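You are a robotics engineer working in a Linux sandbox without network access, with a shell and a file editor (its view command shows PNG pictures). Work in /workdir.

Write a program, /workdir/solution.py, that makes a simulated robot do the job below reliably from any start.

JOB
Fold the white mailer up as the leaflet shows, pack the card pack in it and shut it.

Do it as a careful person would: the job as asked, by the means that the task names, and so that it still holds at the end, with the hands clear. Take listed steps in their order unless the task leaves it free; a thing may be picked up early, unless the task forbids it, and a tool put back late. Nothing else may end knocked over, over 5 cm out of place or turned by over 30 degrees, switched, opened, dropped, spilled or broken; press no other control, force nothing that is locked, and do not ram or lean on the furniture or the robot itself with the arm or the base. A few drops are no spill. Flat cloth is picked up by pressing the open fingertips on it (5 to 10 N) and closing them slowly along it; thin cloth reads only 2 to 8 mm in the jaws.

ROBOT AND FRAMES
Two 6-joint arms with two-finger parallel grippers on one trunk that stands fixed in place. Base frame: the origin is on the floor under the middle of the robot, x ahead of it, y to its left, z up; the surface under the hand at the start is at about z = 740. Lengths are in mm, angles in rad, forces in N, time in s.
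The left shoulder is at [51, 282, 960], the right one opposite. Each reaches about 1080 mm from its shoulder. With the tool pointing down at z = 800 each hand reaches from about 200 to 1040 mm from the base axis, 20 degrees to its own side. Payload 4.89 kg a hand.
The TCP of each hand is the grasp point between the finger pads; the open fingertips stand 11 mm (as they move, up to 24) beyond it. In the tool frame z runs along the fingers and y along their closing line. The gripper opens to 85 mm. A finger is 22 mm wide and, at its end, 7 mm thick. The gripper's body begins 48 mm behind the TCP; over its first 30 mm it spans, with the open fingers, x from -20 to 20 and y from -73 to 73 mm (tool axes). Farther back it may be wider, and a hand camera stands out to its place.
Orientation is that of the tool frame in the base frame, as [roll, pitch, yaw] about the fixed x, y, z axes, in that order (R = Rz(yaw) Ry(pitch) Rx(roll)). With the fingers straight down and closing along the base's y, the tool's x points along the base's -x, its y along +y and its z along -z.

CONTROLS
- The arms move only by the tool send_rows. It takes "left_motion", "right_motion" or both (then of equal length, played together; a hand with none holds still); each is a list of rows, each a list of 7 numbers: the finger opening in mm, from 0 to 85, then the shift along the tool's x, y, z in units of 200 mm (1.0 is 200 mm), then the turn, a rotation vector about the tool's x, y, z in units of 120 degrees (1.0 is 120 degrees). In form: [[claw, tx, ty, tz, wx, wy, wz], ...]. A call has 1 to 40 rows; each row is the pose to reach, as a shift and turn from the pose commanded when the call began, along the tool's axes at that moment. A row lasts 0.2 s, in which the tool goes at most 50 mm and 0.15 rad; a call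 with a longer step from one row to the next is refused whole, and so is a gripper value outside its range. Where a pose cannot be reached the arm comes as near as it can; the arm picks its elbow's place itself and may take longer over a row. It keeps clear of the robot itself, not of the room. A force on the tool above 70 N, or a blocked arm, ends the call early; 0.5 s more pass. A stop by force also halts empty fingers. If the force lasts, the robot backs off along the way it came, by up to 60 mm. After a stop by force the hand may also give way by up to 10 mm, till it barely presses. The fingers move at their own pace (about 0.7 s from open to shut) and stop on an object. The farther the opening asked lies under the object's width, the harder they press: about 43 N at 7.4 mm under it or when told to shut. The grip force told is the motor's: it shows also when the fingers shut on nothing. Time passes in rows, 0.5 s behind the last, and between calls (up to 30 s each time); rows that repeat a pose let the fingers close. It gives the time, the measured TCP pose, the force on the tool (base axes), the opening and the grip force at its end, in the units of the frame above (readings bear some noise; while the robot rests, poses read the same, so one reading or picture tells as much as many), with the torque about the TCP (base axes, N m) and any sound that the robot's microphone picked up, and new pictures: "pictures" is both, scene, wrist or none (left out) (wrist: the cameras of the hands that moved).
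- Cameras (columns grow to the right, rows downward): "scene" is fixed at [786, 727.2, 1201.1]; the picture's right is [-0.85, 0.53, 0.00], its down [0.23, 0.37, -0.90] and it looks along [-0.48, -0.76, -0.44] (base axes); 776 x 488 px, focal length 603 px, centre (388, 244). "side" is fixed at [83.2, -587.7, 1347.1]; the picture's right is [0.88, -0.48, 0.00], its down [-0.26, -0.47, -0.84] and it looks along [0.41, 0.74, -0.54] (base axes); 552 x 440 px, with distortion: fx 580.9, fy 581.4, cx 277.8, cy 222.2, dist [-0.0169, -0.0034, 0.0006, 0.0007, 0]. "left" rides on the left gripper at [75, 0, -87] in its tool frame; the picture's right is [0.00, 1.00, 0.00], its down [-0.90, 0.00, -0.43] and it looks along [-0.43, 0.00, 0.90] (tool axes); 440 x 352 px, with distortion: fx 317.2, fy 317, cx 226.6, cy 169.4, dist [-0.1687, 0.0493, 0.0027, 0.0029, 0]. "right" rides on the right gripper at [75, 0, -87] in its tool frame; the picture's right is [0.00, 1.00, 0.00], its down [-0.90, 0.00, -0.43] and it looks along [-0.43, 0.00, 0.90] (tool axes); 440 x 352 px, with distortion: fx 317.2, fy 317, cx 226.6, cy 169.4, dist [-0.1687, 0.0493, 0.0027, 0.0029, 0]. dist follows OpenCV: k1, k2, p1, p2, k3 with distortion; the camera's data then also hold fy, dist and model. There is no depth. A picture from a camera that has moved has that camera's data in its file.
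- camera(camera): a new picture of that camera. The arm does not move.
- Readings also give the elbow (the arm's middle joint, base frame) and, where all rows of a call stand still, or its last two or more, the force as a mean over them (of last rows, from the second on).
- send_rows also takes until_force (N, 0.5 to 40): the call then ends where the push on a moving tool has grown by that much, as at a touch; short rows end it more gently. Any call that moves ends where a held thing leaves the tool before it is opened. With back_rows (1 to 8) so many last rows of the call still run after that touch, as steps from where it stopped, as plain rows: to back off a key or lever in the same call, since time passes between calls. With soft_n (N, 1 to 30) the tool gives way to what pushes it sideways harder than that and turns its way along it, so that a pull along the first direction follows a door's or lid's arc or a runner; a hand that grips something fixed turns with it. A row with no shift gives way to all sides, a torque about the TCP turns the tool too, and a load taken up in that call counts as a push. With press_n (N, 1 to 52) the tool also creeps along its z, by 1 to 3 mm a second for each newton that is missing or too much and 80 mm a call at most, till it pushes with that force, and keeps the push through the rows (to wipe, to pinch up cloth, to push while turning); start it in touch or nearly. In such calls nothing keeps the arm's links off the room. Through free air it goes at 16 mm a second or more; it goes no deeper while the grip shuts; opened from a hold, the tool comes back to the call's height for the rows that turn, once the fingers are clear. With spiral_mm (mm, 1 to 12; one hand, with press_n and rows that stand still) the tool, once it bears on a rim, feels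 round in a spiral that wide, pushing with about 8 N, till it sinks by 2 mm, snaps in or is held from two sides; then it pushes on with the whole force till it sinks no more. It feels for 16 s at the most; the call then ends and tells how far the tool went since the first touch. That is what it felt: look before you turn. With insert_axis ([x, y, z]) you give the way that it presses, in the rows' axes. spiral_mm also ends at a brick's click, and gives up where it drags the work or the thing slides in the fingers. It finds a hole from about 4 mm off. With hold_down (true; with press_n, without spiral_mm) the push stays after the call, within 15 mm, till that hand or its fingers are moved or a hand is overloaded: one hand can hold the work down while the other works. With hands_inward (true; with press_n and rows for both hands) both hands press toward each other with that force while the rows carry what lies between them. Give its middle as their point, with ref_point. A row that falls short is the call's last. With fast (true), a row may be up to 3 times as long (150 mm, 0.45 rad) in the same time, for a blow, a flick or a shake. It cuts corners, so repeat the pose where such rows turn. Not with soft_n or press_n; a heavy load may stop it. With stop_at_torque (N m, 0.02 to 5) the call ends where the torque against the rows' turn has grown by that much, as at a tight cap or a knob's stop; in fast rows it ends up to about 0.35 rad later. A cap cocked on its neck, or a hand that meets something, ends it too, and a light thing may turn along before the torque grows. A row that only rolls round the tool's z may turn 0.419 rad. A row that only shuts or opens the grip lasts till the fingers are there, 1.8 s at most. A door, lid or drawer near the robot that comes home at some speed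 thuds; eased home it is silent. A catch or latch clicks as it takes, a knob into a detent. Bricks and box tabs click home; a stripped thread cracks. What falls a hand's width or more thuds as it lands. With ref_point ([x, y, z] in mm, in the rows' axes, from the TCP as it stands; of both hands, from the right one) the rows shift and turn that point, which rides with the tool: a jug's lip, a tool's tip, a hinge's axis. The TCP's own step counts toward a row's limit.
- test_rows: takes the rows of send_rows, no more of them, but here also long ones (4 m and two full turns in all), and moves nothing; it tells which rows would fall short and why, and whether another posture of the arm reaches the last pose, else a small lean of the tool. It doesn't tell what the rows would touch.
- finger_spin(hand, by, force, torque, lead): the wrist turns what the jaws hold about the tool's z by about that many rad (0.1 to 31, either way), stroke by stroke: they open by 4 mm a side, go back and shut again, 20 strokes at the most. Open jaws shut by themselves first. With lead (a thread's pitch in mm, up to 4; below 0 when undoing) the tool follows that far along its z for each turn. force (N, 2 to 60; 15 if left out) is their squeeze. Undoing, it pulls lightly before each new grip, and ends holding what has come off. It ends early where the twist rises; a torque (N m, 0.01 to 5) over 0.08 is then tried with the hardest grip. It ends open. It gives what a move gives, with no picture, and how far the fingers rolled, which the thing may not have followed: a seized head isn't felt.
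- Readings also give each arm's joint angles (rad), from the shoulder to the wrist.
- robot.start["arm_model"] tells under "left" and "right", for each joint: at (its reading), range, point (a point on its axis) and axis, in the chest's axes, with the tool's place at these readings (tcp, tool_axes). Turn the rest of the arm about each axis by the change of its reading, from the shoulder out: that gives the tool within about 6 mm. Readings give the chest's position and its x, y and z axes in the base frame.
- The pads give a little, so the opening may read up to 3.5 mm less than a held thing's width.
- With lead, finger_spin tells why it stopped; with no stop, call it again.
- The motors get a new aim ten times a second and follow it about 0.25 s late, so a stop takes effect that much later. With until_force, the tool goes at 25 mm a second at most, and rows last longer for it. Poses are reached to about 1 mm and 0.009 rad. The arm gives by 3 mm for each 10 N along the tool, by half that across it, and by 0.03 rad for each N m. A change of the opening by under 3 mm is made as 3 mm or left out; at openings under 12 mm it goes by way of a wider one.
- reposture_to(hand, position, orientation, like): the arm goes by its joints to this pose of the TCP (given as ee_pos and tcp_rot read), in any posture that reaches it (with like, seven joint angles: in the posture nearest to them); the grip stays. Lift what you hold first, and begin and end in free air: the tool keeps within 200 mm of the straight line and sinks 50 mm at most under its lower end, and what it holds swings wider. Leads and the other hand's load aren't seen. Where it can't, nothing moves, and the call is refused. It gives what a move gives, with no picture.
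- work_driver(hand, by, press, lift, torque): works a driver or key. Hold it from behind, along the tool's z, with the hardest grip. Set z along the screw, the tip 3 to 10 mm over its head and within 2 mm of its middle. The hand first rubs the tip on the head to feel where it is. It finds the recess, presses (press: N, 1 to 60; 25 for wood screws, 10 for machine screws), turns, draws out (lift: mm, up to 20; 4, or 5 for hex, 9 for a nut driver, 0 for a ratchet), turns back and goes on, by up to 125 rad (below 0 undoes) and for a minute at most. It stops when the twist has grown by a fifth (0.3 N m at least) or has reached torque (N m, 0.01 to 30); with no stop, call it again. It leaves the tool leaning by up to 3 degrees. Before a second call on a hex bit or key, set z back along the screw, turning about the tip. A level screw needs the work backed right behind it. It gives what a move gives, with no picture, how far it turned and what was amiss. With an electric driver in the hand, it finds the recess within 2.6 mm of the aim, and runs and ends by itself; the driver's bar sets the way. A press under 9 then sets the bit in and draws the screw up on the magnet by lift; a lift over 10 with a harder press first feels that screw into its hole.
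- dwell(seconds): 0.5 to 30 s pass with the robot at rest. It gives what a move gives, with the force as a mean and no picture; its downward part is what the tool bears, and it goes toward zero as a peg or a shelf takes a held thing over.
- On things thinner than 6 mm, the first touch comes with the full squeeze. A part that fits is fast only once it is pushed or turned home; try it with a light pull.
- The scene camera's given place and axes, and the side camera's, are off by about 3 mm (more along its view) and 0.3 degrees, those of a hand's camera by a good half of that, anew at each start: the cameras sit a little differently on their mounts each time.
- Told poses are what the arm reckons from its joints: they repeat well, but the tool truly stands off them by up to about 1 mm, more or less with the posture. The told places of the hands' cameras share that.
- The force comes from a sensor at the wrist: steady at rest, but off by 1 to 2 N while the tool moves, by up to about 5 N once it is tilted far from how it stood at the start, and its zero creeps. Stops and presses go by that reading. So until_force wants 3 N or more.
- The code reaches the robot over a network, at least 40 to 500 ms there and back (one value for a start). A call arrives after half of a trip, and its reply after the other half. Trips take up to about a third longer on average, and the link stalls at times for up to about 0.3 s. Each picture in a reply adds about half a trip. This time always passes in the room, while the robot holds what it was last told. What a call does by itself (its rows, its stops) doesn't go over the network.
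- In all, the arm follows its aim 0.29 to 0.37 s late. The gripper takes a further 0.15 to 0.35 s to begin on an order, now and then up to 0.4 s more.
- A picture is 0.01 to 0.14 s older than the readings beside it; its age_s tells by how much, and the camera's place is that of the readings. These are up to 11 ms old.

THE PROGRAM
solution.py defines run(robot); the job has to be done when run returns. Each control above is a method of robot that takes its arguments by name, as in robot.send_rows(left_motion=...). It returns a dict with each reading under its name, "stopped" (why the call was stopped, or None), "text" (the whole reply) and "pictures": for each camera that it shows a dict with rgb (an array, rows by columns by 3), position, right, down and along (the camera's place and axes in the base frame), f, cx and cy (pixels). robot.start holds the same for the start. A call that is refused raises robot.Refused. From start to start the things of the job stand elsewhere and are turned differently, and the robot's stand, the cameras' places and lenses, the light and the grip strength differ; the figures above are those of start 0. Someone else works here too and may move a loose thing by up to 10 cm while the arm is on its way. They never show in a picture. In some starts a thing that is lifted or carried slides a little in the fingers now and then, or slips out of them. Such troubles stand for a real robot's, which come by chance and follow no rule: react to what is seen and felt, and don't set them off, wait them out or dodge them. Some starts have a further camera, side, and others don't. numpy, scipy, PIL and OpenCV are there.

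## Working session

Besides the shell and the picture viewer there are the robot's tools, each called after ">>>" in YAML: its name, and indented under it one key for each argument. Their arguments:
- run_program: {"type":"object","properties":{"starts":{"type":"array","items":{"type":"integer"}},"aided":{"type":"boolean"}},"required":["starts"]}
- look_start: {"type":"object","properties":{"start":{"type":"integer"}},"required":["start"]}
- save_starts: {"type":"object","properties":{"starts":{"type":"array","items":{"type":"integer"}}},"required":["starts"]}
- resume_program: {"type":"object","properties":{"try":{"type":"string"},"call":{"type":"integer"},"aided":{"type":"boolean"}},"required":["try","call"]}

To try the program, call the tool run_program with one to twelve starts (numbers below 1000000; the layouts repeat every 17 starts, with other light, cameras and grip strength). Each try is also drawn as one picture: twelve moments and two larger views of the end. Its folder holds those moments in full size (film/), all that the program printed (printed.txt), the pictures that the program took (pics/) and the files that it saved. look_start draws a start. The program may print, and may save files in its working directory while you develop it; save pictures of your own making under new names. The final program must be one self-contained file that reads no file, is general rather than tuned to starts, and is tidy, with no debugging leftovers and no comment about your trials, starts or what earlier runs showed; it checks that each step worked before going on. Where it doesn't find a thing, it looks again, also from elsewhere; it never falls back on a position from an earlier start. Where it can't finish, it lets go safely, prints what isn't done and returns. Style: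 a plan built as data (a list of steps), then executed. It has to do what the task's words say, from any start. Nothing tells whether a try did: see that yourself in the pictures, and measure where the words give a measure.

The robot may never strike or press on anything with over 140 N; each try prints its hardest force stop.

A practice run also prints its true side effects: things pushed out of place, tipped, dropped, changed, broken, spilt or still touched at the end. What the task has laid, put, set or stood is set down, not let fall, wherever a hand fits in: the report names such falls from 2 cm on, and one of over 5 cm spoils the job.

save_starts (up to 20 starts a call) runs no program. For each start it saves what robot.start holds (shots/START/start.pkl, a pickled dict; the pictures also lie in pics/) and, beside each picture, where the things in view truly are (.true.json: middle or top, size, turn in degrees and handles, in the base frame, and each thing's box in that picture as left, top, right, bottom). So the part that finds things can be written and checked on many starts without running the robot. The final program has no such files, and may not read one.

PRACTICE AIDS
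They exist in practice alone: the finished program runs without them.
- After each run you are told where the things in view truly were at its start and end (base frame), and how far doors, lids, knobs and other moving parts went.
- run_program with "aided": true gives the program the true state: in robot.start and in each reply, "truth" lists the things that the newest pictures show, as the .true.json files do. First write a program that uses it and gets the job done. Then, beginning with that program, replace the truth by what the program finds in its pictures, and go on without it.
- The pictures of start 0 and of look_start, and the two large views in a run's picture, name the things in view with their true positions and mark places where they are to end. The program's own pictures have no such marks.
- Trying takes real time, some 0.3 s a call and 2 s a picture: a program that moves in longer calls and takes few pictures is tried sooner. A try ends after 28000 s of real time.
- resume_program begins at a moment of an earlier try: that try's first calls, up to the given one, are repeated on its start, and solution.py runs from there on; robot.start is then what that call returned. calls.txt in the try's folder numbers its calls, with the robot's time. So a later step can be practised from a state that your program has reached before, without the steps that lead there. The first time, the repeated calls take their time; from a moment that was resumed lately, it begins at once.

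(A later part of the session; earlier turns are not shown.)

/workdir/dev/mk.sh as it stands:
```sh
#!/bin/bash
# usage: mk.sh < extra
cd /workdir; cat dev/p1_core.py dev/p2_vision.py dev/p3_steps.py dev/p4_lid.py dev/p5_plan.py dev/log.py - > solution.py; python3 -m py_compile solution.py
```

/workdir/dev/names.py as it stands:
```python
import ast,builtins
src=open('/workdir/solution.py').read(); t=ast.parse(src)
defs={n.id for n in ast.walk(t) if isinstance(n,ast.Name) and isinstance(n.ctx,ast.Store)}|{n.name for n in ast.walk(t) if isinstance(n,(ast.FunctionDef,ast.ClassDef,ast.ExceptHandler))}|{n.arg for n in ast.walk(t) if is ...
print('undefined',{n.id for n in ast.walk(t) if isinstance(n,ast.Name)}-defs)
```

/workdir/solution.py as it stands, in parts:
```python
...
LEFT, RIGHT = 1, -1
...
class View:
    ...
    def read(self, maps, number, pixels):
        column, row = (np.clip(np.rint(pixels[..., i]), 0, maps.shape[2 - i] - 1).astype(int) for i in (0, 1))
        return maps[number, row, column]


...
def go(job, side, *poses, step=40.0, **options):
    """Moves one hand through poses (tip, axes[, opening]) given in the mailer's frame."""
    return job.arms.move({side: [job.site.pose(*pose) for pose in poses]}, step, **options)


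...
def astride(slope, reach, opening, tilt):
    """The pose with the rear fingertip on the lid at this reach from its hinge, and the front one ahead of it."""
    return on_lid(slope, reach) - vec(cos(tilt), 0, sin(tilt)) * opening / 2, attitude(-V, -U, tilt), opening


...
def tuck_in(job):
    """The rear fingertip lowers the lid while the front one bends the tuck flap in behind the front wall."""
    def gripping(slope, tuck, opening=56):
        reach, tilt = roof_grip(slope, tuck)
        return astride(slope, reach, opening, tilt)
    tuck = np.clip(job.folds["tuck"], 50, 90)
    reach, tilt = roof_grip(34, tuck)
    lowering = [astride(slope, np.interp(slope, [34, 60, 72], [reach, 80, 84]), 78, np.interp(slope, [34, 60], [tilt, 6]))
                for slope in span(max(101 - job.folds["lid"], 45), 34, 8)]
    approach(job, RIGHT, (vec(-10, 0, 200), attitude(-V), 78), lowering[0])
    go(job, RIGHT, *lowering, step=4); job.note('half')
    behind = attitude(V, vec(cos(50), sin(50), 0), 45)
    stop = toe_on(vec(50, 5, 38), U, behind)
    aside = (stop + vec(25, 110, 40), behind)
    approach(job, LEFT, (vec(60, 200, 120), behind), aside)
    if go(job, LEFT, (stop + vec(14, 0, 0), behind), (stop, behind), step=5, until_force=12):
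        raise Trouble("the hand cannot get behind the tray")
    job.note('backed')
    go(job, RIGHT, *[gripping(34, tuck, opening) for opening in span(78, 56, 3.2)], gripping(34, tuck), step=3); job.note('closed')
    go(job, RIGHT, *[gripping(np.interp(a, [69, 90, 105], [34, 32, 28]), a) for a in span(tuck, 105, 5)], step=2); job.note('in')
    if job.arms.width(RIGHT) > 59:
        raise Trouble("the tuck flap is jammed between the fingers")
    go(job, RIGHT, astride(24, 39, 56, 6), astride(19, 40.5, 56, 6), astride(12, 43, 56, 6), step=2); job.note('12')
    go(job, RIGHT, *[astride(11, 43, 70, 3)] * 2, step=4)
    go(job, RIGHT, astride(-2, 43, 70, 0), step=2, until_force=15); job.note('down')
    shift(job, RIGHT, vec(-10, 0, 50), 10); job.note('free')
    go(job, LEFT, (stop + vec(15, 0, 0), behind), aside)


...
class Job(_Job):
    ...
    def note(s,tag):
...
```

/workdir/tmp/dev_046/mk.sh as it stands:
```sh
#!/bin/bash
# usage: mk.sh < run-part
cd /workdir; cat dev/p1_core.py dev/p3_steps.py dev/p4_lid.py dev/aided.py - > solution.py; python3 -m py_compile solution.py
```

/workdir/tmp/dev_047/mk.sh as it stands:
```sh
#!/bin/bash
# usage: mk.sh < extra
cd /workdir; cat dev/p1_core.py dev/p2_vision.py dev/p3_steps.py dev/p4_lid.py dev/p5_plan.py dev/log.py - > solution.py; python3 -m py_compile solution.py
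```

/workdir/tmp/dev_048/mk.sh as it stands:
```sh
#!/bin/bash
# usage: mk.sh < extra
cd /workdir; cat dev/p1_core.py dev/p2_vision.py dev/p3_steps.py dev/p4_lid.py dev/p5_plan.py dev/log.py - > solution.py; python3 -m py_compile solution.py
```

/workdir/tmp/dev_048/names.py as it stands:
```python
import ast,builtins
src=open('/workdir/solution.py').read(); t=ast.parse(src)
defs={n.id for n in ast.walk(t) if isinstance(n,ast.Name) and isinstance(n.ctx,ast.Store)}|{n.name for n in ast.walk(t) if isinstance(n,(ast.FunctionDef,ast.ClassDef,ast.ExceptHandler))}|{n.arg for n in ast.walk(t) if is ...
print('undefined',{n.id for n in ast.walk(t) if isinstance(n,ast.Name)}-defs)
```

>>> resume_program:
  try: "048_start12"
  call: 255
  aided: true

```text
start 12: the program ran to its end; ended at 695 s after 27 calls; force stops 0; side effects: none; picture: runs/050_start12/film.png
truly, at the start (base frame, mm): white mailer middle [331.0, 176.0, 741.0], turned -97.0 degrees; card pack middle [364.0, -156.0, 752.0], turned -63.0 degrees; white mailer inside top [335.0, 176.0, 742.0], turned -97.0 degrees; mailer leaflet middle [730.0, 88.0, 873.0], turned -81.0 degrees; white mailer right lid wing middle [470.0, 65.0, 741.0], turned to 0.0 degrees (shut 90.0, open 0.0); white mailer left lid wing middle [491.0, 253.0, 741.0], turned to 0.0 degrees (shut 90.0, open 0.0); white mailer left back ear middle [416.0, 272.0, 741.0], turned to 0.0 degrees (shut 90.0, open 0.0); white mailer left inner wall middle [350.0, 335.0, 741.0], turned to 0.0 degrees (shut 90.0, open 0.0); white mailer left wall top middle [347.0, 310.0, 741.0], turned to -0.0 degrees (shut 90.0, open 0.0); white mailer right back ear middle [392.0, 63.0, 741.0], turned to 0.0 degrees (shut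 90.0, open 0.0); white mailer left outer wall middle [344.0, 285.0, 741.0], turned to -0.0 degrees (shut 90.0, open 0.0); white mailer tuck flap middle [548.0, 151.0, 741.0], turned to -0.0 degrees (shut 90.0, open 0.0); white mailer right inner wall middle [313.0, 17.0, 741.0], turned to 0.0 degrees (shut 90.0, open 0.0); white mailer lid middle [478.0, 159.0, 741.0], turned to -0.0 degrees (shut 90.0, open 0.0); white mailer right wall top middle [316.0, 42.0, 741.0], turned to -0.0 degrees (shut 90.0, open 0.0); white mailer right outer wall middle [319.0, 67.0, 741.0], turned to -0.0 degrees (shut 90.0, open 0.0)
truly, at the end (base frame, mm): white mailer middle [434.0, 137.0, 741.0], turned -94.0 degrees; card pack middle [431.0, 128.0, 754.0], turned 85.0 degrees; white mailer inside top [438.0, 137.0, 742.0], turned -94.0 degrees; white mailer left wall top middle [439.0, 221.0, 788.0], turned to 88.3 degrees (shut 90.0, open 0.0); white mailer right wall top middle [428.0, 53.0, 788.0], turned to 88.4 degrees (shut 90.0, open 0.0); white mailer left lid wing middle [438.0, 214.0, 769.0], turned to 91.9 degrees (shut 90.0, open 0.0); white mailer left outer wall middle [439.0, 223.0, 765.0], turned to 89.4 degrees (shut 90.0, open 0.0); white mailer left inner wall middle [439.0, 218.0, 765.0], turned to 90.8 degrees (shut 90.0, open 0.0); white mailer right lid wing middle [427.0, 64.0, 770.0], turned to 103.3 degrees (shut 90.0, open 0.0); white mailer right outer wall middle [428.0, 51.0, 765.0], turned to 89.4 degrees (shut 90.0, open 0.0); white mailer right inner wall middle [428.0, 56.0, 765.0], turned to 90.7 degrees (shut 90.0, open 0.0); white mailer lid middle [434.0, 137.0, 787.0], turned to 90.5 degrees (shut 90.0, open 0.0); white mailer tuck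 flap middle [385.0, 140.0, 765.0], turned to 89.0 degrees (shut 90.0, open 0.0); white mailer front wall middle [383.0, 140.0, 764.0], turned to 89.3 degrees (shut 90.0, open 0.0); white mailer back wall middle [484.0, 134.0, 765.0], turned to 91.1 degrees (shut 90.0, open 0.0); mailer leaflet middle [730.0, 88.0, 873.0], turned -81.0 degrees
truly, parts that move: white mailer right lid wing turns from 90 (shut) to 0 (open) degrees: 0 at the start, 0 to 103.3 on the way, 103.3 at the end; white mailer left lid wing turns from 90 (shut) to 0 (open) degrees: 0 at the start, 0 to 91.9 on the way, 91.9 at the end; white mailer left back ear turns from 90 (shut) to 0 (open) degrees: 0 at the start, 0 to 0 on the way, 0 at the end; white mailer left inner wall turns from 90 (shut) to 0 (open) degrees: 0 at the start, 0 to 90.8 on the way, 90.8 at the end; white mailer left wall top turns from 90 (shut) to 0 (open) degrees: -0 at the start, -0 to 88.3 on the way, 88.3 at the end; white mailer right back ear turns from 90 (shut) to 0 (open) degrees: 0 at the start, 0 to 0 on the way, 0 at the end; white mailer left outer wall turns from 90 (shut) to 0 (open) degrees: -0 at the start, -0 to 89.4 on the way, 89.4 at the end; white mailer tuck flap turns from 90 (shut) to 0 (open) degrees: -0 at the start, -0 to 104 on the way, 89 at the end
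```

```bash
cd /workdir; cat runs/050_start12/log.txt runs/050_start12/printed.txt
```

```text
[1 c2 t649] == resumed @[433. 135.] -3.5 sh0.85 pk0.67 err[-0.5 -1.1] -1 perr[-7. -1.] F=90 B=91 Lid=28 T=69 lW=91 lO=89 rW=102 rO=91 fmax0
[2 c5 t660] half err[-0.5 -1.1] -1 Lid/54 F[1 0 0][0 0 1] w[85.1, 78.5]
[3 c8 t669] backed err[ 1.5 -1.1] -1 Lid/52 F[ 2 0 -1][ 1 -1 1] w[0.0, 78.5]
[4 c10 t672] closed err[ 5.5 -2.1] 0 Lid/51 T/83 F[ 2 0 -1][ 0 -1 0] w[0.0, 55.7]
[5 c12 t676] in err[-1.5 -2.1] 0 Lid/60 T/104 F[ 3 0 -1][-3 0 3] w[0.0, 56.0]
[6 c14 t679] 12 err[-1.5 -2.1] 0 Lid/75 T/102 F[ 2 0 -1][-2 -1 4] w[0.0, 56.0]
[7 c17 t682] down err[-0.5 -2.1] 0 Lid/90 T/90 F[ 2 0 -1][ 1 -1 2] w[0.0, 69.9]
[8 c19 t684] free err[-0.5 -2.1] 0 Lid/90 T/89 F[2 0 0][1 0 0] w[0.0, 69.9]
[9 c23 t690] shut err[-0.5 -2.1] 0 Lid/90 T/89 F[ 2 0 -1][ 0 -1 0] w[0.0, 0.0]
[10 c27 t694] == shut the lid @[433. 135.] -4.1 sh0.88 pk0.48 err[-0.7 -1.7] -0 perr[-7. -1.] F=90 B=91 Lid=92 T=85/89 lW=91 lO=89 rW=110/103 rO=91/89 fmax5
```

```bash
cd /workdir; python3 - <<'E'
s=open('solution.py').read()
a="go(job, RIGHT, astride(24, 39, 56, 6), astride(19, 40.5, 56, 6), astride(12, 43, 56, 6), step=2); job.note('12')"
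assert a in s
s=s.replace(a,"for q in (astride(26, 41.5, 56, 4.6),astride(24, 39, 56, 6),astride(21.5, 39.7, 56, 6), astride(19, 40.5, 56, 6), astride(12, 43, 56, 6)): go(job, RIGHT,q, step=2); job.note('q')")
open('solution.py','w').write(s)
E
```

```text
(no output)
```

>>> resume_program:
  try: "048_start12"
  call: 255
  aided: true

```text
start 12: the program ran to its end; ended at 700 s after 35 calls; force stops 0; side effects: none; picture: runs/051_start12/film.png
truly, at the start (base frame, mm): white mailer middle [331.0, 176.0, 741.0], turned -97.0 degrees; card pack middle [364.0, -156.0, 752.0], turned -63.0 degrees; white mailer inside top [335.0, 176.0, 742.0], turned -97.0 degrees; mailer leaflet middle [730.0, 88.0, 873.0], turned -81.0 degrees; white mailer right lid wing middle [470.0, 65.0, 741.0], turned to 0.0 degrees (shut 90.0, open 0.0); white mailer left lid wing middle [491.0, 253.0, 741.0], turned to 0.0 degrees (shut 90.0, open 0.0); white mailer left back ear middle [416.0, 272.0, 741.0], turned to 0.0 degrees (shut 90.0, open 0.0); white mailer left inner wall middle [350.0, 335.0, 741.0], turned to 0.0 degrees (shut 90.0, open 0.0); white mailer left wall top middle [347.0, 310.0, 741.0], turned to -0.0 degrees (shut 90.0, open 0.0); white mailer right back ear middle [392.0, 63.0, 741.0], turned to 0.0 degrees (shut 90.0, open 0.0); white mailer left outer wall middle [344.0, 285.0, 741.0], turned to -0.0 degrees (shut 90.0, open 0.0); white mailer tuck flap middle [548.0, 151.0, 741.0], turned to -0.0 degrees (shut 90.0, open 0.0); white mailer right inner wall middle [313.0, 17.0, 741.0], turned to 0.0 degrees (shut 90.0, open 0.0); white mailer lid middle [478.0, 159.0, 741.0], turned to -0.0 degrees (shut 90.0, open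 0.0); white mailer right wall top middle [316.0, 42.0, 741.0], turned to -0.0 degrees (shut 90.0, open 0.0); white mailer right outer wall middle [319.0, 67.0, 741.0], turned to -0.0 degrees (shut 90.0, open 0.0)
truly, at the end (base frame, mm): white mailer middle [433.0, 136.0, 741.0], turned -94.0 degrees; card pack middle [430.0, 128.0, 754.0], turned 85.0 degrees; white mailer inside top [437.0, 136.0, 742.0], turned -94.0 degrees; white mailer left wall top middle [439.0, 220.0, 788.0], turned to 88.3 degrees (shut 90.0, open 0.0); white mailer right wall top middle [428.0, 53.0, 788.0], turned to 88.4 degrees (shut 90.0, open 0.0); white mailer left lid wing middle [437.0, 213.0, 769.0], turned to 91.9 degrees (shut 90.0, open 0.0); white mailer left outer wall middle [439.0, 222.0, 765.0], turned to 89.4 degrees (shut 90.0, open 0.0); white mailer left inner wall middle [439.0, 217.0, 765.0], turned to 90.8 degrees (shut 90.0, open 0.0); white mailer right lid wing middle [427.0, 63.0, 769.0], turned to 103.3 degrees (shut 90.0, open 0.0); white mailer right outer wall middle [428.0, 50.0, 765.0], turned to 89.4 degrees (shut 90.0, open 0.0); white mailer right inner wall middle [428.0, 55.0, 765.0], turned to 90.7 degrees (shut 90.0, open 0.0); white mailer lid middle [433.0, 136.0, 786.0], turned to 91.0 degrees (shut 90.0, open 0.0); white mailer front wall middle [382.0, 140.0, 764.0], turned to 89.4 degrees (shut 90.0, open 0.0); white mailer tuck flap middle [384.0, 139.0, 764.0], turned to 88.5 degrees (shut 90.0, open 0.0); white mailer back wall middle [484.0, 133.0, 765.0], turned to 91.1 degrees (shut 90.0, open 0.0); mailer leaflet middle [730.0, 88.0, 873.0], turned -81.0 degrees
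truly, parts that move: white mailer right lid wing turns from 90 (shut) to 0 (open) degrees: 0 at the start, 0 to 103.3 on the way, 103.3 at the end; white mailer left lid wing turns from 90 (shut) to 0 (open) degrees: 0 at the start, 0 to 91.9 on the way, 91.9 at the end; white mailer left back ear turns from 90 (shut) to 0 (open) degrees: 0 at the start, 0 to 0 on the way, 0 at the end; white mailer left inner wall turns from 90 (shut) to 0 (open) degrees: 0 at the start, 0 to 90.8 on the way, 90.8 at the end; white mailer left wall top turns from 90 (shut) to 0 (open) degrees: -0 at the start, -0 to 88.3 on the way, 88.3 at the end; white mailer right back ear turns from 90 (shut) to 0 (open) degrees: 0 at the start, 0 to 0 on the way, 0 at the end; white mailer left outer wall turns from 90 (shut) to 0 (open) degrees: -0 at the start, -0 to 89.4 on the way, 89.4 at the end; white mailer tuck flap turns from 90 (shut) to 0 (open) degrees: -0 at the start, -0 to 115.5 on the way, 88.5 at the end
```

```bash
cd /workdir; cat runs/051_start12/log.txt runs/051_start12/printed.txt
```

```text
[1 c2 t649] == resumed @[433. 135.] -3.5 sh0.85 pk0.67 err[-0.5 -1.1] -1 perr[-7. -1.] F=90 B=91 Lid=28 T=69 lW=91 lO=89 rW=102 rO=91 fmax0
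[2 c5 t660] half err[-0.5 -1.1] -1 Lid/53 F[1 0 0][ 0 -1 1] w[85.1, 78.5]
[3 c8 t669] backed err[ 0.5 -1.1] -1 Lid/52 F[ 2 0 -1][ 0 -1 1] w[0.0, 78.5]
[4 c10 t673] closed err[ 5.5 -1.1] 0 Lid/50 T/85 F[2 0 0][1 0 0] w[0.0, 55.7]
[5 c12 t677] in err[-1.5 -1.1] 0 Lid/59 T/106 F[ 3 0 -1][-2 0 4] w[0.0, 56.0]
[6 c14 t678] q err[-1.5 -1.1] 0 Lid/61 T/110 F[3 0 0][-2 -1 5] w[0.0, 56.4]
[7 c16 t680] q err[-1.5 -1.1] 0 Lid/64 T/116 F[ 3 0 -1][-2 0 4] w[0.0, 56.8]
[8 c18 t681] q err[-1.5 -1.1] 0 Lid/67 T/114 F[ 3 0 -1][-1 -1 4] w[0.0, 56.4]
[9 c20 t682] q err[-1.5 -1.1] 0 Lid/68 T/113 F[3 0 0][0 1 3] w[0.0, 56.4]
[10 c22 t684] q err[-1.5 -1.1] 0 Lid/74 T/105 F[2 0 0][-1 -1 4] w[0.0, 56.0]
[11 c25 t686] down err[ 0.5 -1.1] 0 Lid/91 T/88 F[ 2 0 -1][0 0 2] w[0.0, 70.5]
[12 c27 t689] free err[ 0.5 -1.1] 0 Lid/91 T/88 F[ 2 0 -1][ 0 0 -1] w[0.0, 69.9]
[13 c31 t695] shut err[ 0.5 -1.1] 0 Lid/91 T/88 F[2 0 0][0 0 0] w[0.0, 0.0]
[14 c35 t700] == shut the lid @[433. 135.] -4.1 sh0.84 pk0.56 err[-0.1 -1.5] -0 perr[-6. -1.] F=90 B=92 Lid=93 T=87 lW=91 lO=89 rW=110/103 rO=91 fmax5
```

```bash
cd /workdir; dev/mk.sh </dev/null; python3 dev/names.py
```

```text
undefined set()
```

>>> run_program:
  starts: [17,20,22,24,26,27,29,30,31,18]

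```text
start 17: the program ran to its end; ended at 733 s after 272 calls; force stops 0; side effects: none; picture: runs/052_start17/film.png
truly, at the start (base frame, mm): white mailer middle [338.0, 99.0, 741.0], turned -100.0 degrees; card pack middle [424.0, -122.0, 752.0], turned -27.0 degrees; white mailer inside top [342.0, 98.0, 742.0], turned -100.0 degrees; mailer leaflet middle [710.0, 161.0, 873.0], turned -94.0 degrees; white mailer right lid wing middle [468.0, -21.0, 741.0], turned to 0.0 degrees (shut 90.0, open 0.0); white mailer tuck flap middle [552.0, 60.0, 741.0], turned to -0.0 degrees (shut 90.0, open 0.0); white mailer left lid wing middle [502.0, 166.0, 741.0], turned to 0.0 degrees (shut 90.0, open 0.0); white mailer lid middle [483.0, 73.0, 741.0], turned to -0.0 degrees (shut 90.0, open 0.0); white mailer right back ear middle [391.0, -17.0, 741.0], turned to 0.0 degrees (shut 90.0, open 0.0); white mailer left back ear middle [428.0, 190.0, 741.0], turned to 0.0 degrees (shut 90.0, open 0.0); white mailer left inner wall middle [366.0, 257.0, 741.0], turned to 0.0 degrees (shut 90.0, open 0.0); white mailer left wall top middle [362.0, 232.0, 741.0], turned to -0.0 degrees (shut 90.0, open 0.0); white mailer back wall middle [411.0, 86.0, 741.0], turned to -0.0 degrees (shut 90.0, open 0.0); white mailer left outer wall middle [357.0, 207.0, 741.0], turned to -0.0 degrees (shut 90.0, open 0.0); white mailer right inner wall middle [309.0, -59.0, 741.0], turned to 0.0 degrees (shut 90.0, open 0.0); white mailer right wall top middle [314.0, -34.0, 741.0], turned to -0.0 degrees (shut 90.0, open 0.0)
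truly, at the end (base frame, mm): white mailer middle [430.0, 170.0, 741.0], turned -92.0 degrees; card pack middle [427.0, 164.0, 754.0], turned 90.0 degrees; white mailer inside top [434.0, 170.0, 742.0], turned -92.0 degrees; white mailer left wall top middle [433.0, 254.0, 788.0], turned to 88.9 degrees (shut 90.0, open 0.0); white mailer right wall top middle [426.0, 87.0, 788.0], turned to 88.3 degrees (shut 90.0, open 0.0); white mailer left lid wing middle [431.0, 244.0, 771.0], turned to 102.3 degrees (shut 90.0, open 0.0); white mailer left outer wall middle [433.0, 256.0, 765.0], turned to 89.4 degrees (shut 90.0, open 0.0); white mailer right front ear middle [397.0, 88.0, 763.0], turned to 89.4 degrees (shut 90.0, open 0.0); white mailer left inner wall middle [433.0, 251.0, 765.0], turned to 90.2 degrees (shut 90.0, open 0.0); white mailer left front ear middle [403.0, 255.0, 763.0], turned to 89.4 degrees (shut 90.0, open 0.0); white mailer right lid wing middle [425.0, 97.0, 771.0], turned to 103.3 degrees (shut 90.0, open 0.0); white mailer right outer wall middle [426.0, 85.0, 765.0], turned to 89.4 degrees (shut 90.0, open 0.0); white mailer right inner wall middle [426.0, 90.0, 765.0], turned to 90.8 degrees (shut 90.0, open 0.0); white mailer left back ear middle [462.0, 253.0, 762.0], turned to 89.4 degrees (shut 90.0, open 0.0); white mailer lid middle [430.0, 170.0, 787.0], turned to 89.5 degrees (shut 90.0, open 0.0); white mailer tuck flap middle [380.0, 172.0, 766.0], turned to 90.0 degrees (shut 90.0, open 0.0)
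truly, parts that move: white mailer right lid wing turns from 90 (shut) to 0 (open) degrees: 0 at the start, 0 to 172 on the way, 103.3 at the end; white mailer tuck flap turns from 90 (shut) to 0 (open) degrees: -0 at the start, -0.1 to 134.1 on the way, 90 at the end; white mailer left lid wing turns from 90 (shut) to 0 (open) degrees: 0 at the start, -1.3 to 172 on the way, 102.3 at the end; white mailer lid turns from 90 (shut) to 0 (open) degrees: -0 at the start, -7.9 to 89.5 on the way, 89.5 at the end; white mailer right back ear turns from 90 (shut) to 0 (open) degrees: 0 at the start, -61.9 to 160.2 on the way, 89.4 at the end; white mailer left back ear turns from 90 (shut) to 0 (open) degrees: 0 at the start, -61.9 to 160.3 on the way, 89.4 at the end; white mailer left inner wall turns from 90 (shut) to 0 (open) degrees: 0 at the start, 0 to 104.6 on the way, 90.2 at the end; white mailer left wall top turns from 90 (shut) to 0 (open) degrees: -0 at the start, -1 to 89 on the way, 88.9 at the end
The mailer is folded, packed and shut.

start 20: the program ran to its end; ended at 782 s after 293 calls; force stops 0; side effects: none; picture: runs/052_start20/film.png
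truly, at the start (base frame, mm): white mailer middle [320.0, 139.0, 741.0], turned -95.0 degrees; card pack middle [418.0, -101.0, 752.0], turned -20.0 degrees; white mailer inside top [324.0, 139.0, 742.0], turned -95.0 degrees; white mailer left lid wing middle [478.0, 220.0, 741.0], turned to 0.0 degrees (shut 90.0, open 0.0); white mailer right lid wing middle [460.0, 31.0, 741.0], turned to 0.0 degrees (shut 90.0, open 0.0); white mailer left back ear middle [402.0, 237.0, 741.0], turned to 0.0 degrees (shut 90.0, open 0.0); white mailer left inner wall middle [335.0, 299.0, 741.0], turned to 0.0 degrees (shut 90.0, open 0.0); mailer leaflet middle [717.0, 219.0, 873.0], turned -81.0 degrees; white mailer tuck flap middle [537.0, 119.0, 741.0], turned to -0.0 degrees (shut 90.0, open 0.0); white mailer left wall top middle [332.0, 274.0, 741.0], turned to -0.0 degrees (shut 90.0, open 0.0); white mailer left outer wall middle [330.0, 248.0, 741.0], turned to -0.0 degrees (shut 90.0, open 0.0); white mailer right back ear middle [383.0, 28.0, 741.0], turned to 0.0 degrees (shut 90.0, open 0.0); white mailer lid middle [467.0, 126.0, 741.0], turned to -0.0 degrees (shut 90.0, open 0.0); white mailer back wall middle [394.0, 132.0, 741.0], turned to -0.0 degrees (shut 90.0, open 0.0); white mailer left front ear middle [257.0, 251.0, 741.0], turned to -0.0 degrees (shut 90.0, open 0.0); white mailer right inner wall middle [305.0, -21.0, 741.0], turned to 0.0 degrees (shut 90.0, open 0.0)
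truly, at the end (base frame, mm): white mailer middle [433.0, 188.0, 741.0], turned -94.0 degrees; card pack middle [433.0, 178.0, 754.0], turned 84.0 degrees; white mailer left wall top middle [439.0, 271.0, 788.0], turned to 90.4 degrees (shut 90.0, open 0.0); white mailer right wall top middle [428.0, 104.0, 788.0], turned to 88.1 degrees (shut 90.0, open 0.0); white mailer left lid wing middle [437.0, 262.0, 770.0], turned to 101.5 degrees (shut 90.0, open 0.0); white mailer left outer wall middle [439.0, 273.0, 765.0], turned to 89.4 degrees (shut 90.0, open 0.0); white mailer left front ear middle [410.0, 273.0, 763.0], turned to 89.4 degrees (shut 90.0, open 0.0); white mailer left inner wall middle [439.0, 268.0, 765.0], turned to 88.7 degrees (shut 90.0, open 0.0); white mailer right front ear middle [399.0, 106.0, 763.0], turned to 89.4 degrees (shut 90.0, open 0.0); white mailer right lid wing middle [427.0, 114.0, 771.0], turned to 103.3 degrees (shut 90.0, open 0.0); white mailer right outer wall middle [428.0, 102.0, 765.0], turned to 89.4 degrees (shut 90.0, open 0.0); white mailer right inner wall middle [428.0, 107.0, 765.0], turned to 91.0 degrees (shut 90.0, open 0.0); white mailer left back ear middle [468.0, 269.0, 762.0], turned to 89.4 degrees (shut 90.0, open 0.0); white mailer lid middle [434.0, 188.0, 787.0], turned to 89.7 degrees (shut 90.0, open 0.0); white mailer right back ear middle [457.0, 102.0, 762.0], turned to 89.4 degrees (shut 90.0, open 0.0); white mailer tuck flap middle [384.0, 191.0, 766.0], turned to 89.8 degrees (shut 90.0, open 0.0)
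truly, parts that move: white mailer left lid wing turns from 90 (shut) to 0 (open) degrees: 0 at the start, -0.4 to 171.2 on the way, 101.5 at the end; white mailer right lid wing turns from 90 (shut) to 0 (open) degrees: 0 at the start, 0 to 172 on the way, 103.3 at the end; white mailer left back ear turns from 90 (shut) to 0 (open) degrees: 0 at the start, -61.1 to 160.5 on the way, 89.4 at the end; white mailer left inner wall turns from 90 (shut) to 0 (open) degrees: 0 at the start, 0 to 106.4 on the way, 88.7 at the end; white mailer tuck flap turns from 90 (shut) to 0 (open) degrees: -0 at the start, -0 to 134.4 on the way, 89.8 at the end; white mailer left wall top turns from 90 (shut) to 0 (open) degrees: -0 at the start, -1 to 103.5 on the way, 90.4 at the end; white mailer left outer wall turns from 90 (shut) to 0 (open) degrees: -0 at the start, -3 to 90.5 on the way, 89.4 at the end; white mailer right back ear turns from 90 (shut) to 0 (open) degrees: 0 at the start, -61 to 158.4 on the way, 89.4 at the end
A try to start the front crease was broken off: the finger did not catch the edge.
The mailer is folded, packed and shut.

start 22: the program ran to its end; ended at 666 s after 254 calls; force stops 0; side effects: none; picture: runs/052_start22/film.png
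truly, at the start (base frame, mm): white mailer middle [392.0, 247.0, 741.0], turned -57.0 degrees; card pack middle [416.0, -72.0, 752.0], turned -48.0 degrees; white mailer inside top [396.0, 249.0, 742.0], turned -57.0 degrees; white mailer left lid wing middle [467.0, 407.0, 741.0], turned to 0.0 degrees (shut 90.0, open 0.0); white mailer left back ear middle [396.0, 374.0, 741.0], turned to 0.0 degrees (shut 90.0, open 0.0); white mailer lid middle [516.0, 327.0, 741.0], turned to -0.0 degrees (shut 90.0, open 0.0); white mailer back wall middle [455.0, 287.0, 741.0], turned to -0.0 degrees (shut 90.0, open 0.0); white mailer tuck flap middle [575.0, 365.0, 741.0], turned to -0.0 degrees (shut 90.0, open 0.0); white mailer left outer wall middle [333.0, 338.0, 741.0], turned to -0.0 degrees (shut 90.0, open 0.0); white mailer left wall top middle [319.0, 360.0, 741.0], turned to -0.0 degrees (shut 90.0, open 0.0); white mailer left inner wall middle [305.0, 381.0, 741.0], turned to 0.0 degrees (shut 90.0, open 0.0); mailer leaflet middle [738.0, 175.0, 873.0], turned -87.0 degrees; white mailer right inner wall middle [479.0, 112.0, 741.0], turned to 0.0 degrees (shut 90.0, open 0.0); white mailer right wall top middle [466.0, 133.0, 741.0], turned to -0.0 degrees (shut 90.0, open 0.0); white mailer right lid wing middle [569.0, 249.0, 741.0], turned to 0.0 degrees (shut 90.0, open 0.0); white mailer left front ear middle [274.0, 295.0, 741.0], turned to -0.0 degrees (shut 90.0, open 0.0)
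truly, at the end (base frame, mm): white mailer middle [436.0, 227.0, 741.0], turned -92.0 degrees; card pack middle [434.0, 219.0, 754.0], turned 88.0 degrees; white mailer inside top [440.0, 227.0, 742.0], turned -92.0 degrees; white mailer left wall top middle [438.0, 311.0, 788.0], turned to 91.8 degrees (shut 90.0, open 0.0); white mailer right wall top middle [434.0, 143.0, 788.0], turned to 87.5 degrees (shut 90.0, open 0.0); white mailer left lid wing middle [436.0, 301.0, 771.0], turned to 102.3 degrees (shut 90.0, open 0.0); white mailer left outer wall middle [438.0, 313.0, 765.0], turned to 89.4 degrees (shut 90.0, open 0.0); white mailer left inner wall middle [438.0, 308.0, 765.0], turned to 87.3 degrees (shut 90.0, open 0.0); white mailer right front ear middle [404.0, 144.0, 763.0], turned to 89.4 degrees (shut 90.0, open 0.0); white mailer left front ear middle [409.0, 312.0, 763.0], turned to 89.4 degrees (shut 90.0, open 0.0); white mailer right lid wing middle [432.0, 154.0, 771.0], turned to 103.3 degrees (shut 90.0, open 0.0); white mailer right inner wall middle [434.0, 146.0, 765.0], turned to 91.6 degrees (shut 90.0, open 0.0); white mailer right outer wall middle [434.0, 141.0, 765.0], turned to 89.4 degrees (shut 90.0, open 0.0); white mailer left back ear middle [467.0, 310.0, 762.0], turned to 89.4 degrees (shut 90.0, open 0.0); white mailer lid middle [436.0, 227.0, 787.0], turned to 89.7 degrees (shut 90.0, open 0.0); white mailer tuck flap middle [387.0, 228.0, 766.0], turned to 89.8 degrees (shut 90.0, open 0.0)
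truly, parts that move: white mailer left lid wing turns from 90 (shut) to 0 (open) degrees: 0 at the start, -0.9 to 172 on the way, 102.3 at the end; white mailer left back ear turns from 90 (shut) to 0 (open) degrees: 0 at the start, -61.2 to 158.7 on the way, 89.4 at the end; white mailer lid turns from 90 (shut) to 0 (open) degrees: -0 at the start, -11.2 to 89.7 on the way, 89.7 at the end; white mailer back wall turns from 90 (shut) to 0 (open) degrees: -0 at the start, -0.1 to 161.1 on the way, 91.2 at the end; white mailer tuck flap turns from 90 (shut) to 0 (open) degrees: -0 at the start, -0 to 133.8 on the way, 89.8 at the end; white mailer left outer wall turns from 90 (shut) to 0 (open) degrees: -0 at the start, -3.6 to 90.5 on the way, 89.4 at the end; white mailer left wall top turns from 90 (shut) to 0 (open) degrees: -0 at the start, -0.9 to 93.1 on the way, 91.8 at the end; white mailer left inner wall turns from 90 (shut) to 0 (open) degrees: 0 at the start, 0 to 98.3 on the way, 87.3 at the end
The mailer is folded, packed and shut.

start 24: the program ran to its end; ended at 680 s after 254 calls; force stops 0; side effects: none; picture: runs/052_start24/film.png
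truly, at the start (base frame, mm): white mailer middle [380.0, 87.0, 741.0], turned -84.0 degrees; card pack middle [448.0, -260.0, 752.0], turned -14.0 degrees; white mailer inside top [384.0, 87.0, 742.0], turned -84.0 degrees; white mailer left lid wing middle [519.0, 197.0, 741.0], turned to 0.0 degrees (shut 90.0, open 0.0); mailer leaflet middle [752.0, 49.0, 873.0], turned -89.0 degrees; white mailer tuck flap middle [597.0, 110.0, 741.0], turned to -0.0 degrees (shut 90.0, open 0.0); white mailer left back ear middle [441.0, 199.0, 741.0], turned to 0.0 degrees (shut 90.0, open 0.0); white mailer lid middle [527.0, 103.0, 741.0], turned to -0.0 degrees (shut 90.0, open 0.0); white mailer right lid wing middle [539.0, 9.0, 741.0], turned to 0.0 degrees (shut 90.0, open 0.0); white mailer back wall middle [454.0, 95.0, 741.0], turned to -0.0 degrees (shut 90.0, open 0.0); white mailer right inner wall middle [397.0, -73.0, 741.0], turned to 0.0 degrees (shut 90.0, open 0.0); white mailer left inner wall middle [363.0, 247.0, 741.0], turned to 0.0 degrees (shut 90.0, open 0.0); white mailer right back ear middle [464.0, -10.0, 741.0], turned to 0.0 degrees (shut 90.0, open 0.0); white mailer left wall top middle [366.0, 221.0, 741.0], turned to -0.0 degrees (shut 90.0, open 0.0); white mailer left outer wall middle [368.0, 196.0, 741.0], turned to -0.0 degrees (shut 90.0, open 0.0); white mailer right wall top middle [394.0, -48.0, 741.0], turned to -0.0 degrees (shut 90.0, open 0.0)
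truly, at the end (base frame, mm): white mailer middle [432.0, 124.0, 741.0], turned -91.0 degrees; card pack middle [430.0, 117.0, 754.0], turned 88.0 degrees; white mailer inside top [436.0, 124.0, 742.0], turned -91.0 degrees; white mailer left wall top middle [433.0, 208.0, 788.0], turned to 89.1 degrees (shut 90.0, open 0.0); white mailer right wall top middle [431.0, 41.0, 788.0], turned to 87.9 degrees (shut 90.0, open 0.0); white mailer left lid wing middle [431.0, 198.0, 770.0], turned to 101.4 degrees (shut 90.0, open 0.0); white mailer right front ear middle [401.0, 41.0, 763.0], turned to 89.4 degrees (shut 90.0, open 0.0); white mailer left outer wall middle [433.0, 210.0, 765.0], turned to 89.4 degrees (shut 90.0, open 0.0); white mailer left inner wall middle [432.0, 205.0, 765.0], turned to 90.0 degrees (shut 90.0, open 0.0); white mailer left front ear middle [403.0, 208.0, 763.0], turned to 89.4 degrees (shut 90.0, open 0.0); white mailer right lid wing middle [429.0, 51.0, 770.0], turned to 103.3 degrees (shut 90.0, open 0.0); white mailer right inner wall middle [431.0, 43.0, 765.0], turned to 91.2 degrees (shut 90.0, open 0.0); white mailer right outer wall middle [431.0, 38.0, 765.0], turned to 89.4 degrees (shut 90.0, open 0.0); white mailer left back ear middle [461.0, 208.0, 762.0], turned to 89.4 degrees (shut 90.0, open 0.0); white mailer lid middle [432.0, 124.0, 787.0], turned to 90.0 degrees (shut 90.0, open 0.0); white mailer tuck flap middle [382.0, 125.0, 766.0], turned to 89.5 degrees (shut 90.0, open 0.0)
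truly, parts that move: white mailer left lid wing turns from 90 (shut) to 0 (open) degrees: 0 at the start, -0.3 to 172 on the way, 101.4 at the end; white mailer tuck flap turns from 90 (shut) to 0 (open) degrees: -0 at the start, -0 to 130.7 on the way, 89.5 at the end; white mailer left back ear turns from 90 (shut) to 0 (open) degrees: 0 at the start, -66.6 to 159.5 on the way, 89.4 at the end; white mailer lid turns from 90 (shut) to 0 (open) degrees: -0 at the start, -9.7 to 90 on the way, 90 at the end; white mailer right lid wing turns from 90 (shut) to 0 (open) degrees: 0 at the start, 0 to 172.1 on the way, 103.3 at the end; white mailer back wall turns from 90 (shut) to 0 (open) degrees: -0 at the start, -0.1 to 162.6 on the way, 91.1 at the end; white mailer right inner wall turns from 90 (shut) to 0 (open) degrees: 0 at the start, 0 to 105.5 on the way, 91.2 at the end; white mailer left inner wall turns from 90 (shut) to 0 (open) degrees: 0 at the start, 0 to 106.1 on the way, 90 at the end
The mailer is folded, packed and shut.

start 26: the program ran to its end; ended at 707 s after 273 calls; force stops 0; side effects: none; picture: runs/052_start26/film.png
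truly, at the start (base frame, mm): white mailer middle [359.0, 100.0, 741.0], turned -65.0 degrees; card pack middle [303.0, -202.0, 752.0], turned -165.0 degrees; white mailer inside top [363.0, 102.0, 742.0], turned -65.0 degrees; mailer leaflet middle [745.0, 184.0, 873.0], turned -73.0 degrees; white mailer tuck flap middle [556.0, 193.0, 741.0], turned to -0.0 degrees (shut 90.0, open 0.0); white mailer left lid wing middle [454.0, 250.0, 741.0], turned to 0.0 degrees (shut 90.0, open 0.0); white mailer lid middle [493.0, 163.0, 741.0], turned to -0.0 degrees (shut 90.0, open 0.0); white mailer right lid wing middle [535.0, 79.0, 741.0], turned to 0.0 degrees (shut 90.0, open 0.0); white mailer back wall middle [427.0, 132.0, 741.0], turned to -0.0 degrees (shut 90.0, open 0.0); white mailer left back ear middle [380.0, 226.0, 741.0], turned to 0.0 degrees (shut 90.0, open 0.0); white mailer right back ear middle [470.0, 36.0, 741.0], turned to 0.0 degrees (shut 90.0, open 0.0); white mailer right inner wall middle [428.0, -45.0, 741.0], turned to 0.0 degrees (shut 90.0, open 0.0); white mailer right wall top middle [417.0, -22.0, 741.0], turned to -0.0 degrees (shut 90.0, open 0.0); white mailer left outer wall middle [312.0, 199.0, 741.0], turned to -0.0 degrees (shut 90.0, open 0.0); white mailer left wall top middle [301.0, 222.0, 741.0], turned to -0.0 degrees (shut 90.0, open 0.0); white mailer right outer wall middle [406.0, 1.0, 741.0], turned to -0.0 degrees (shut 90.0, open 0.0)
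truly, at the end (base frame, mm): white mailer middle [429.0, 125.0, 741.0], turned -91.0 degrees; card pack middle [427.0, 115.0, 754.0], turned -92.0 degrees; white mailer inside top [433.0, 125.0, 742.0], turned -91.0 degrees; white mailer left wall top middle [430.0, 208.0, 788.0], turned to 89.6 degrees (shut 90.0, open 0.0); white mailer right wall top middle [428.0, 41.0, 788.0], turned to 87.0 degrees (shut 90.0, open 0.0); white mailer left lid wing middle [429.0, 198.0, 770.0], turned to 102.1 degrees (shut 90.0, open 0.0); white mailer left outer wall middle [430.0, 211.0, 765.0], turned to 89.4 degrees (shut 90.0, open 0.0); white mailer left inner wall middle [430.0, 205.0, 765.0], turned to 89.6 degrees (shut 90.0, open 0.0); white mailer left front ear middle [401.0, 209.0, 763.0], turned to 89.4 degrees (shut 90.0, open 0.0); white mailer right lid wing middle [426.0, 51.0, 771.0], turned to 103.3 degrees (shut 90.0, open 0.0); white mailer left back ear middle [459.0, 208.0, 762.0], turned to 89.4 degrees (shut 90.0, open 0.0); white mailer right inner wall middle [428.0, 44.0, 765.0], turned to 92.1 degrees (shut 90.0, open 0.0); white mailer right outer wall middle [428.0, 39.0, 765.0], turned to 89.4 degrees (shut 90.0, open 0.0); white mailer lid middle [429.0, 125.0, 787.0], turned to 89.7 degrees (shut 90.0, open 0.0); white mailer tuck flap middle [380.0, 125.0, 766.0], turned to 89.8 degrees (shut 90.0, open 0.0); white mailer front wall middle [378.0, 125.0, 764.0], turned to 89.3 degrees (shut 90.0, open 0.0)
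truly, parts that move: white mailer tuck flap turns from 90 (shut) to 0 (open) degrees: -0 at the start, -0 to 135.5 on the way, 89.8 at the end; white mailer left lid wing turns from 90 (shut) to 0 (open) degrees: 0 at the start, -1 to 172 on the way, 102.1 at the end; white mailer lid turns from 90 (shut) to 0 (open) degrees: -0 at the start, -9.4 to 89.7 on the way, 89.7 at the end; white mailer right lid wing turns from 90 (shut) to 0 (open) degrees: 0 at the start, 0 to 172 on the way, 103.3 at the end; white mailer back wall turns from 90 (shut) to 0 (open) degrees: -0 at the start, -0.1 to 162.4 on the way, 91.2 at the end; white mailer left back ear turns from 90 (shut) to 0 (open) degrees: 0 at the start, -66 to 159.6 on the way, 89.4 at the end; white mailer right back ear turns from 90 (shut) to 0 (open) degrees: 0 at the start, -66 to 157.5 on the way, 89.4 at the end; white mailer right inner wall turns from 90 (shut) to 0 (open) degrees: 0 at the start, 0 to 105.9 on the way, 92.1 at the end
The mailer is folded, packed and shut.

start 27: the program ran to its end; ended at 693 s after 253 calls; force stops 0; side effects: none; picture: runs/052_start27/film.png
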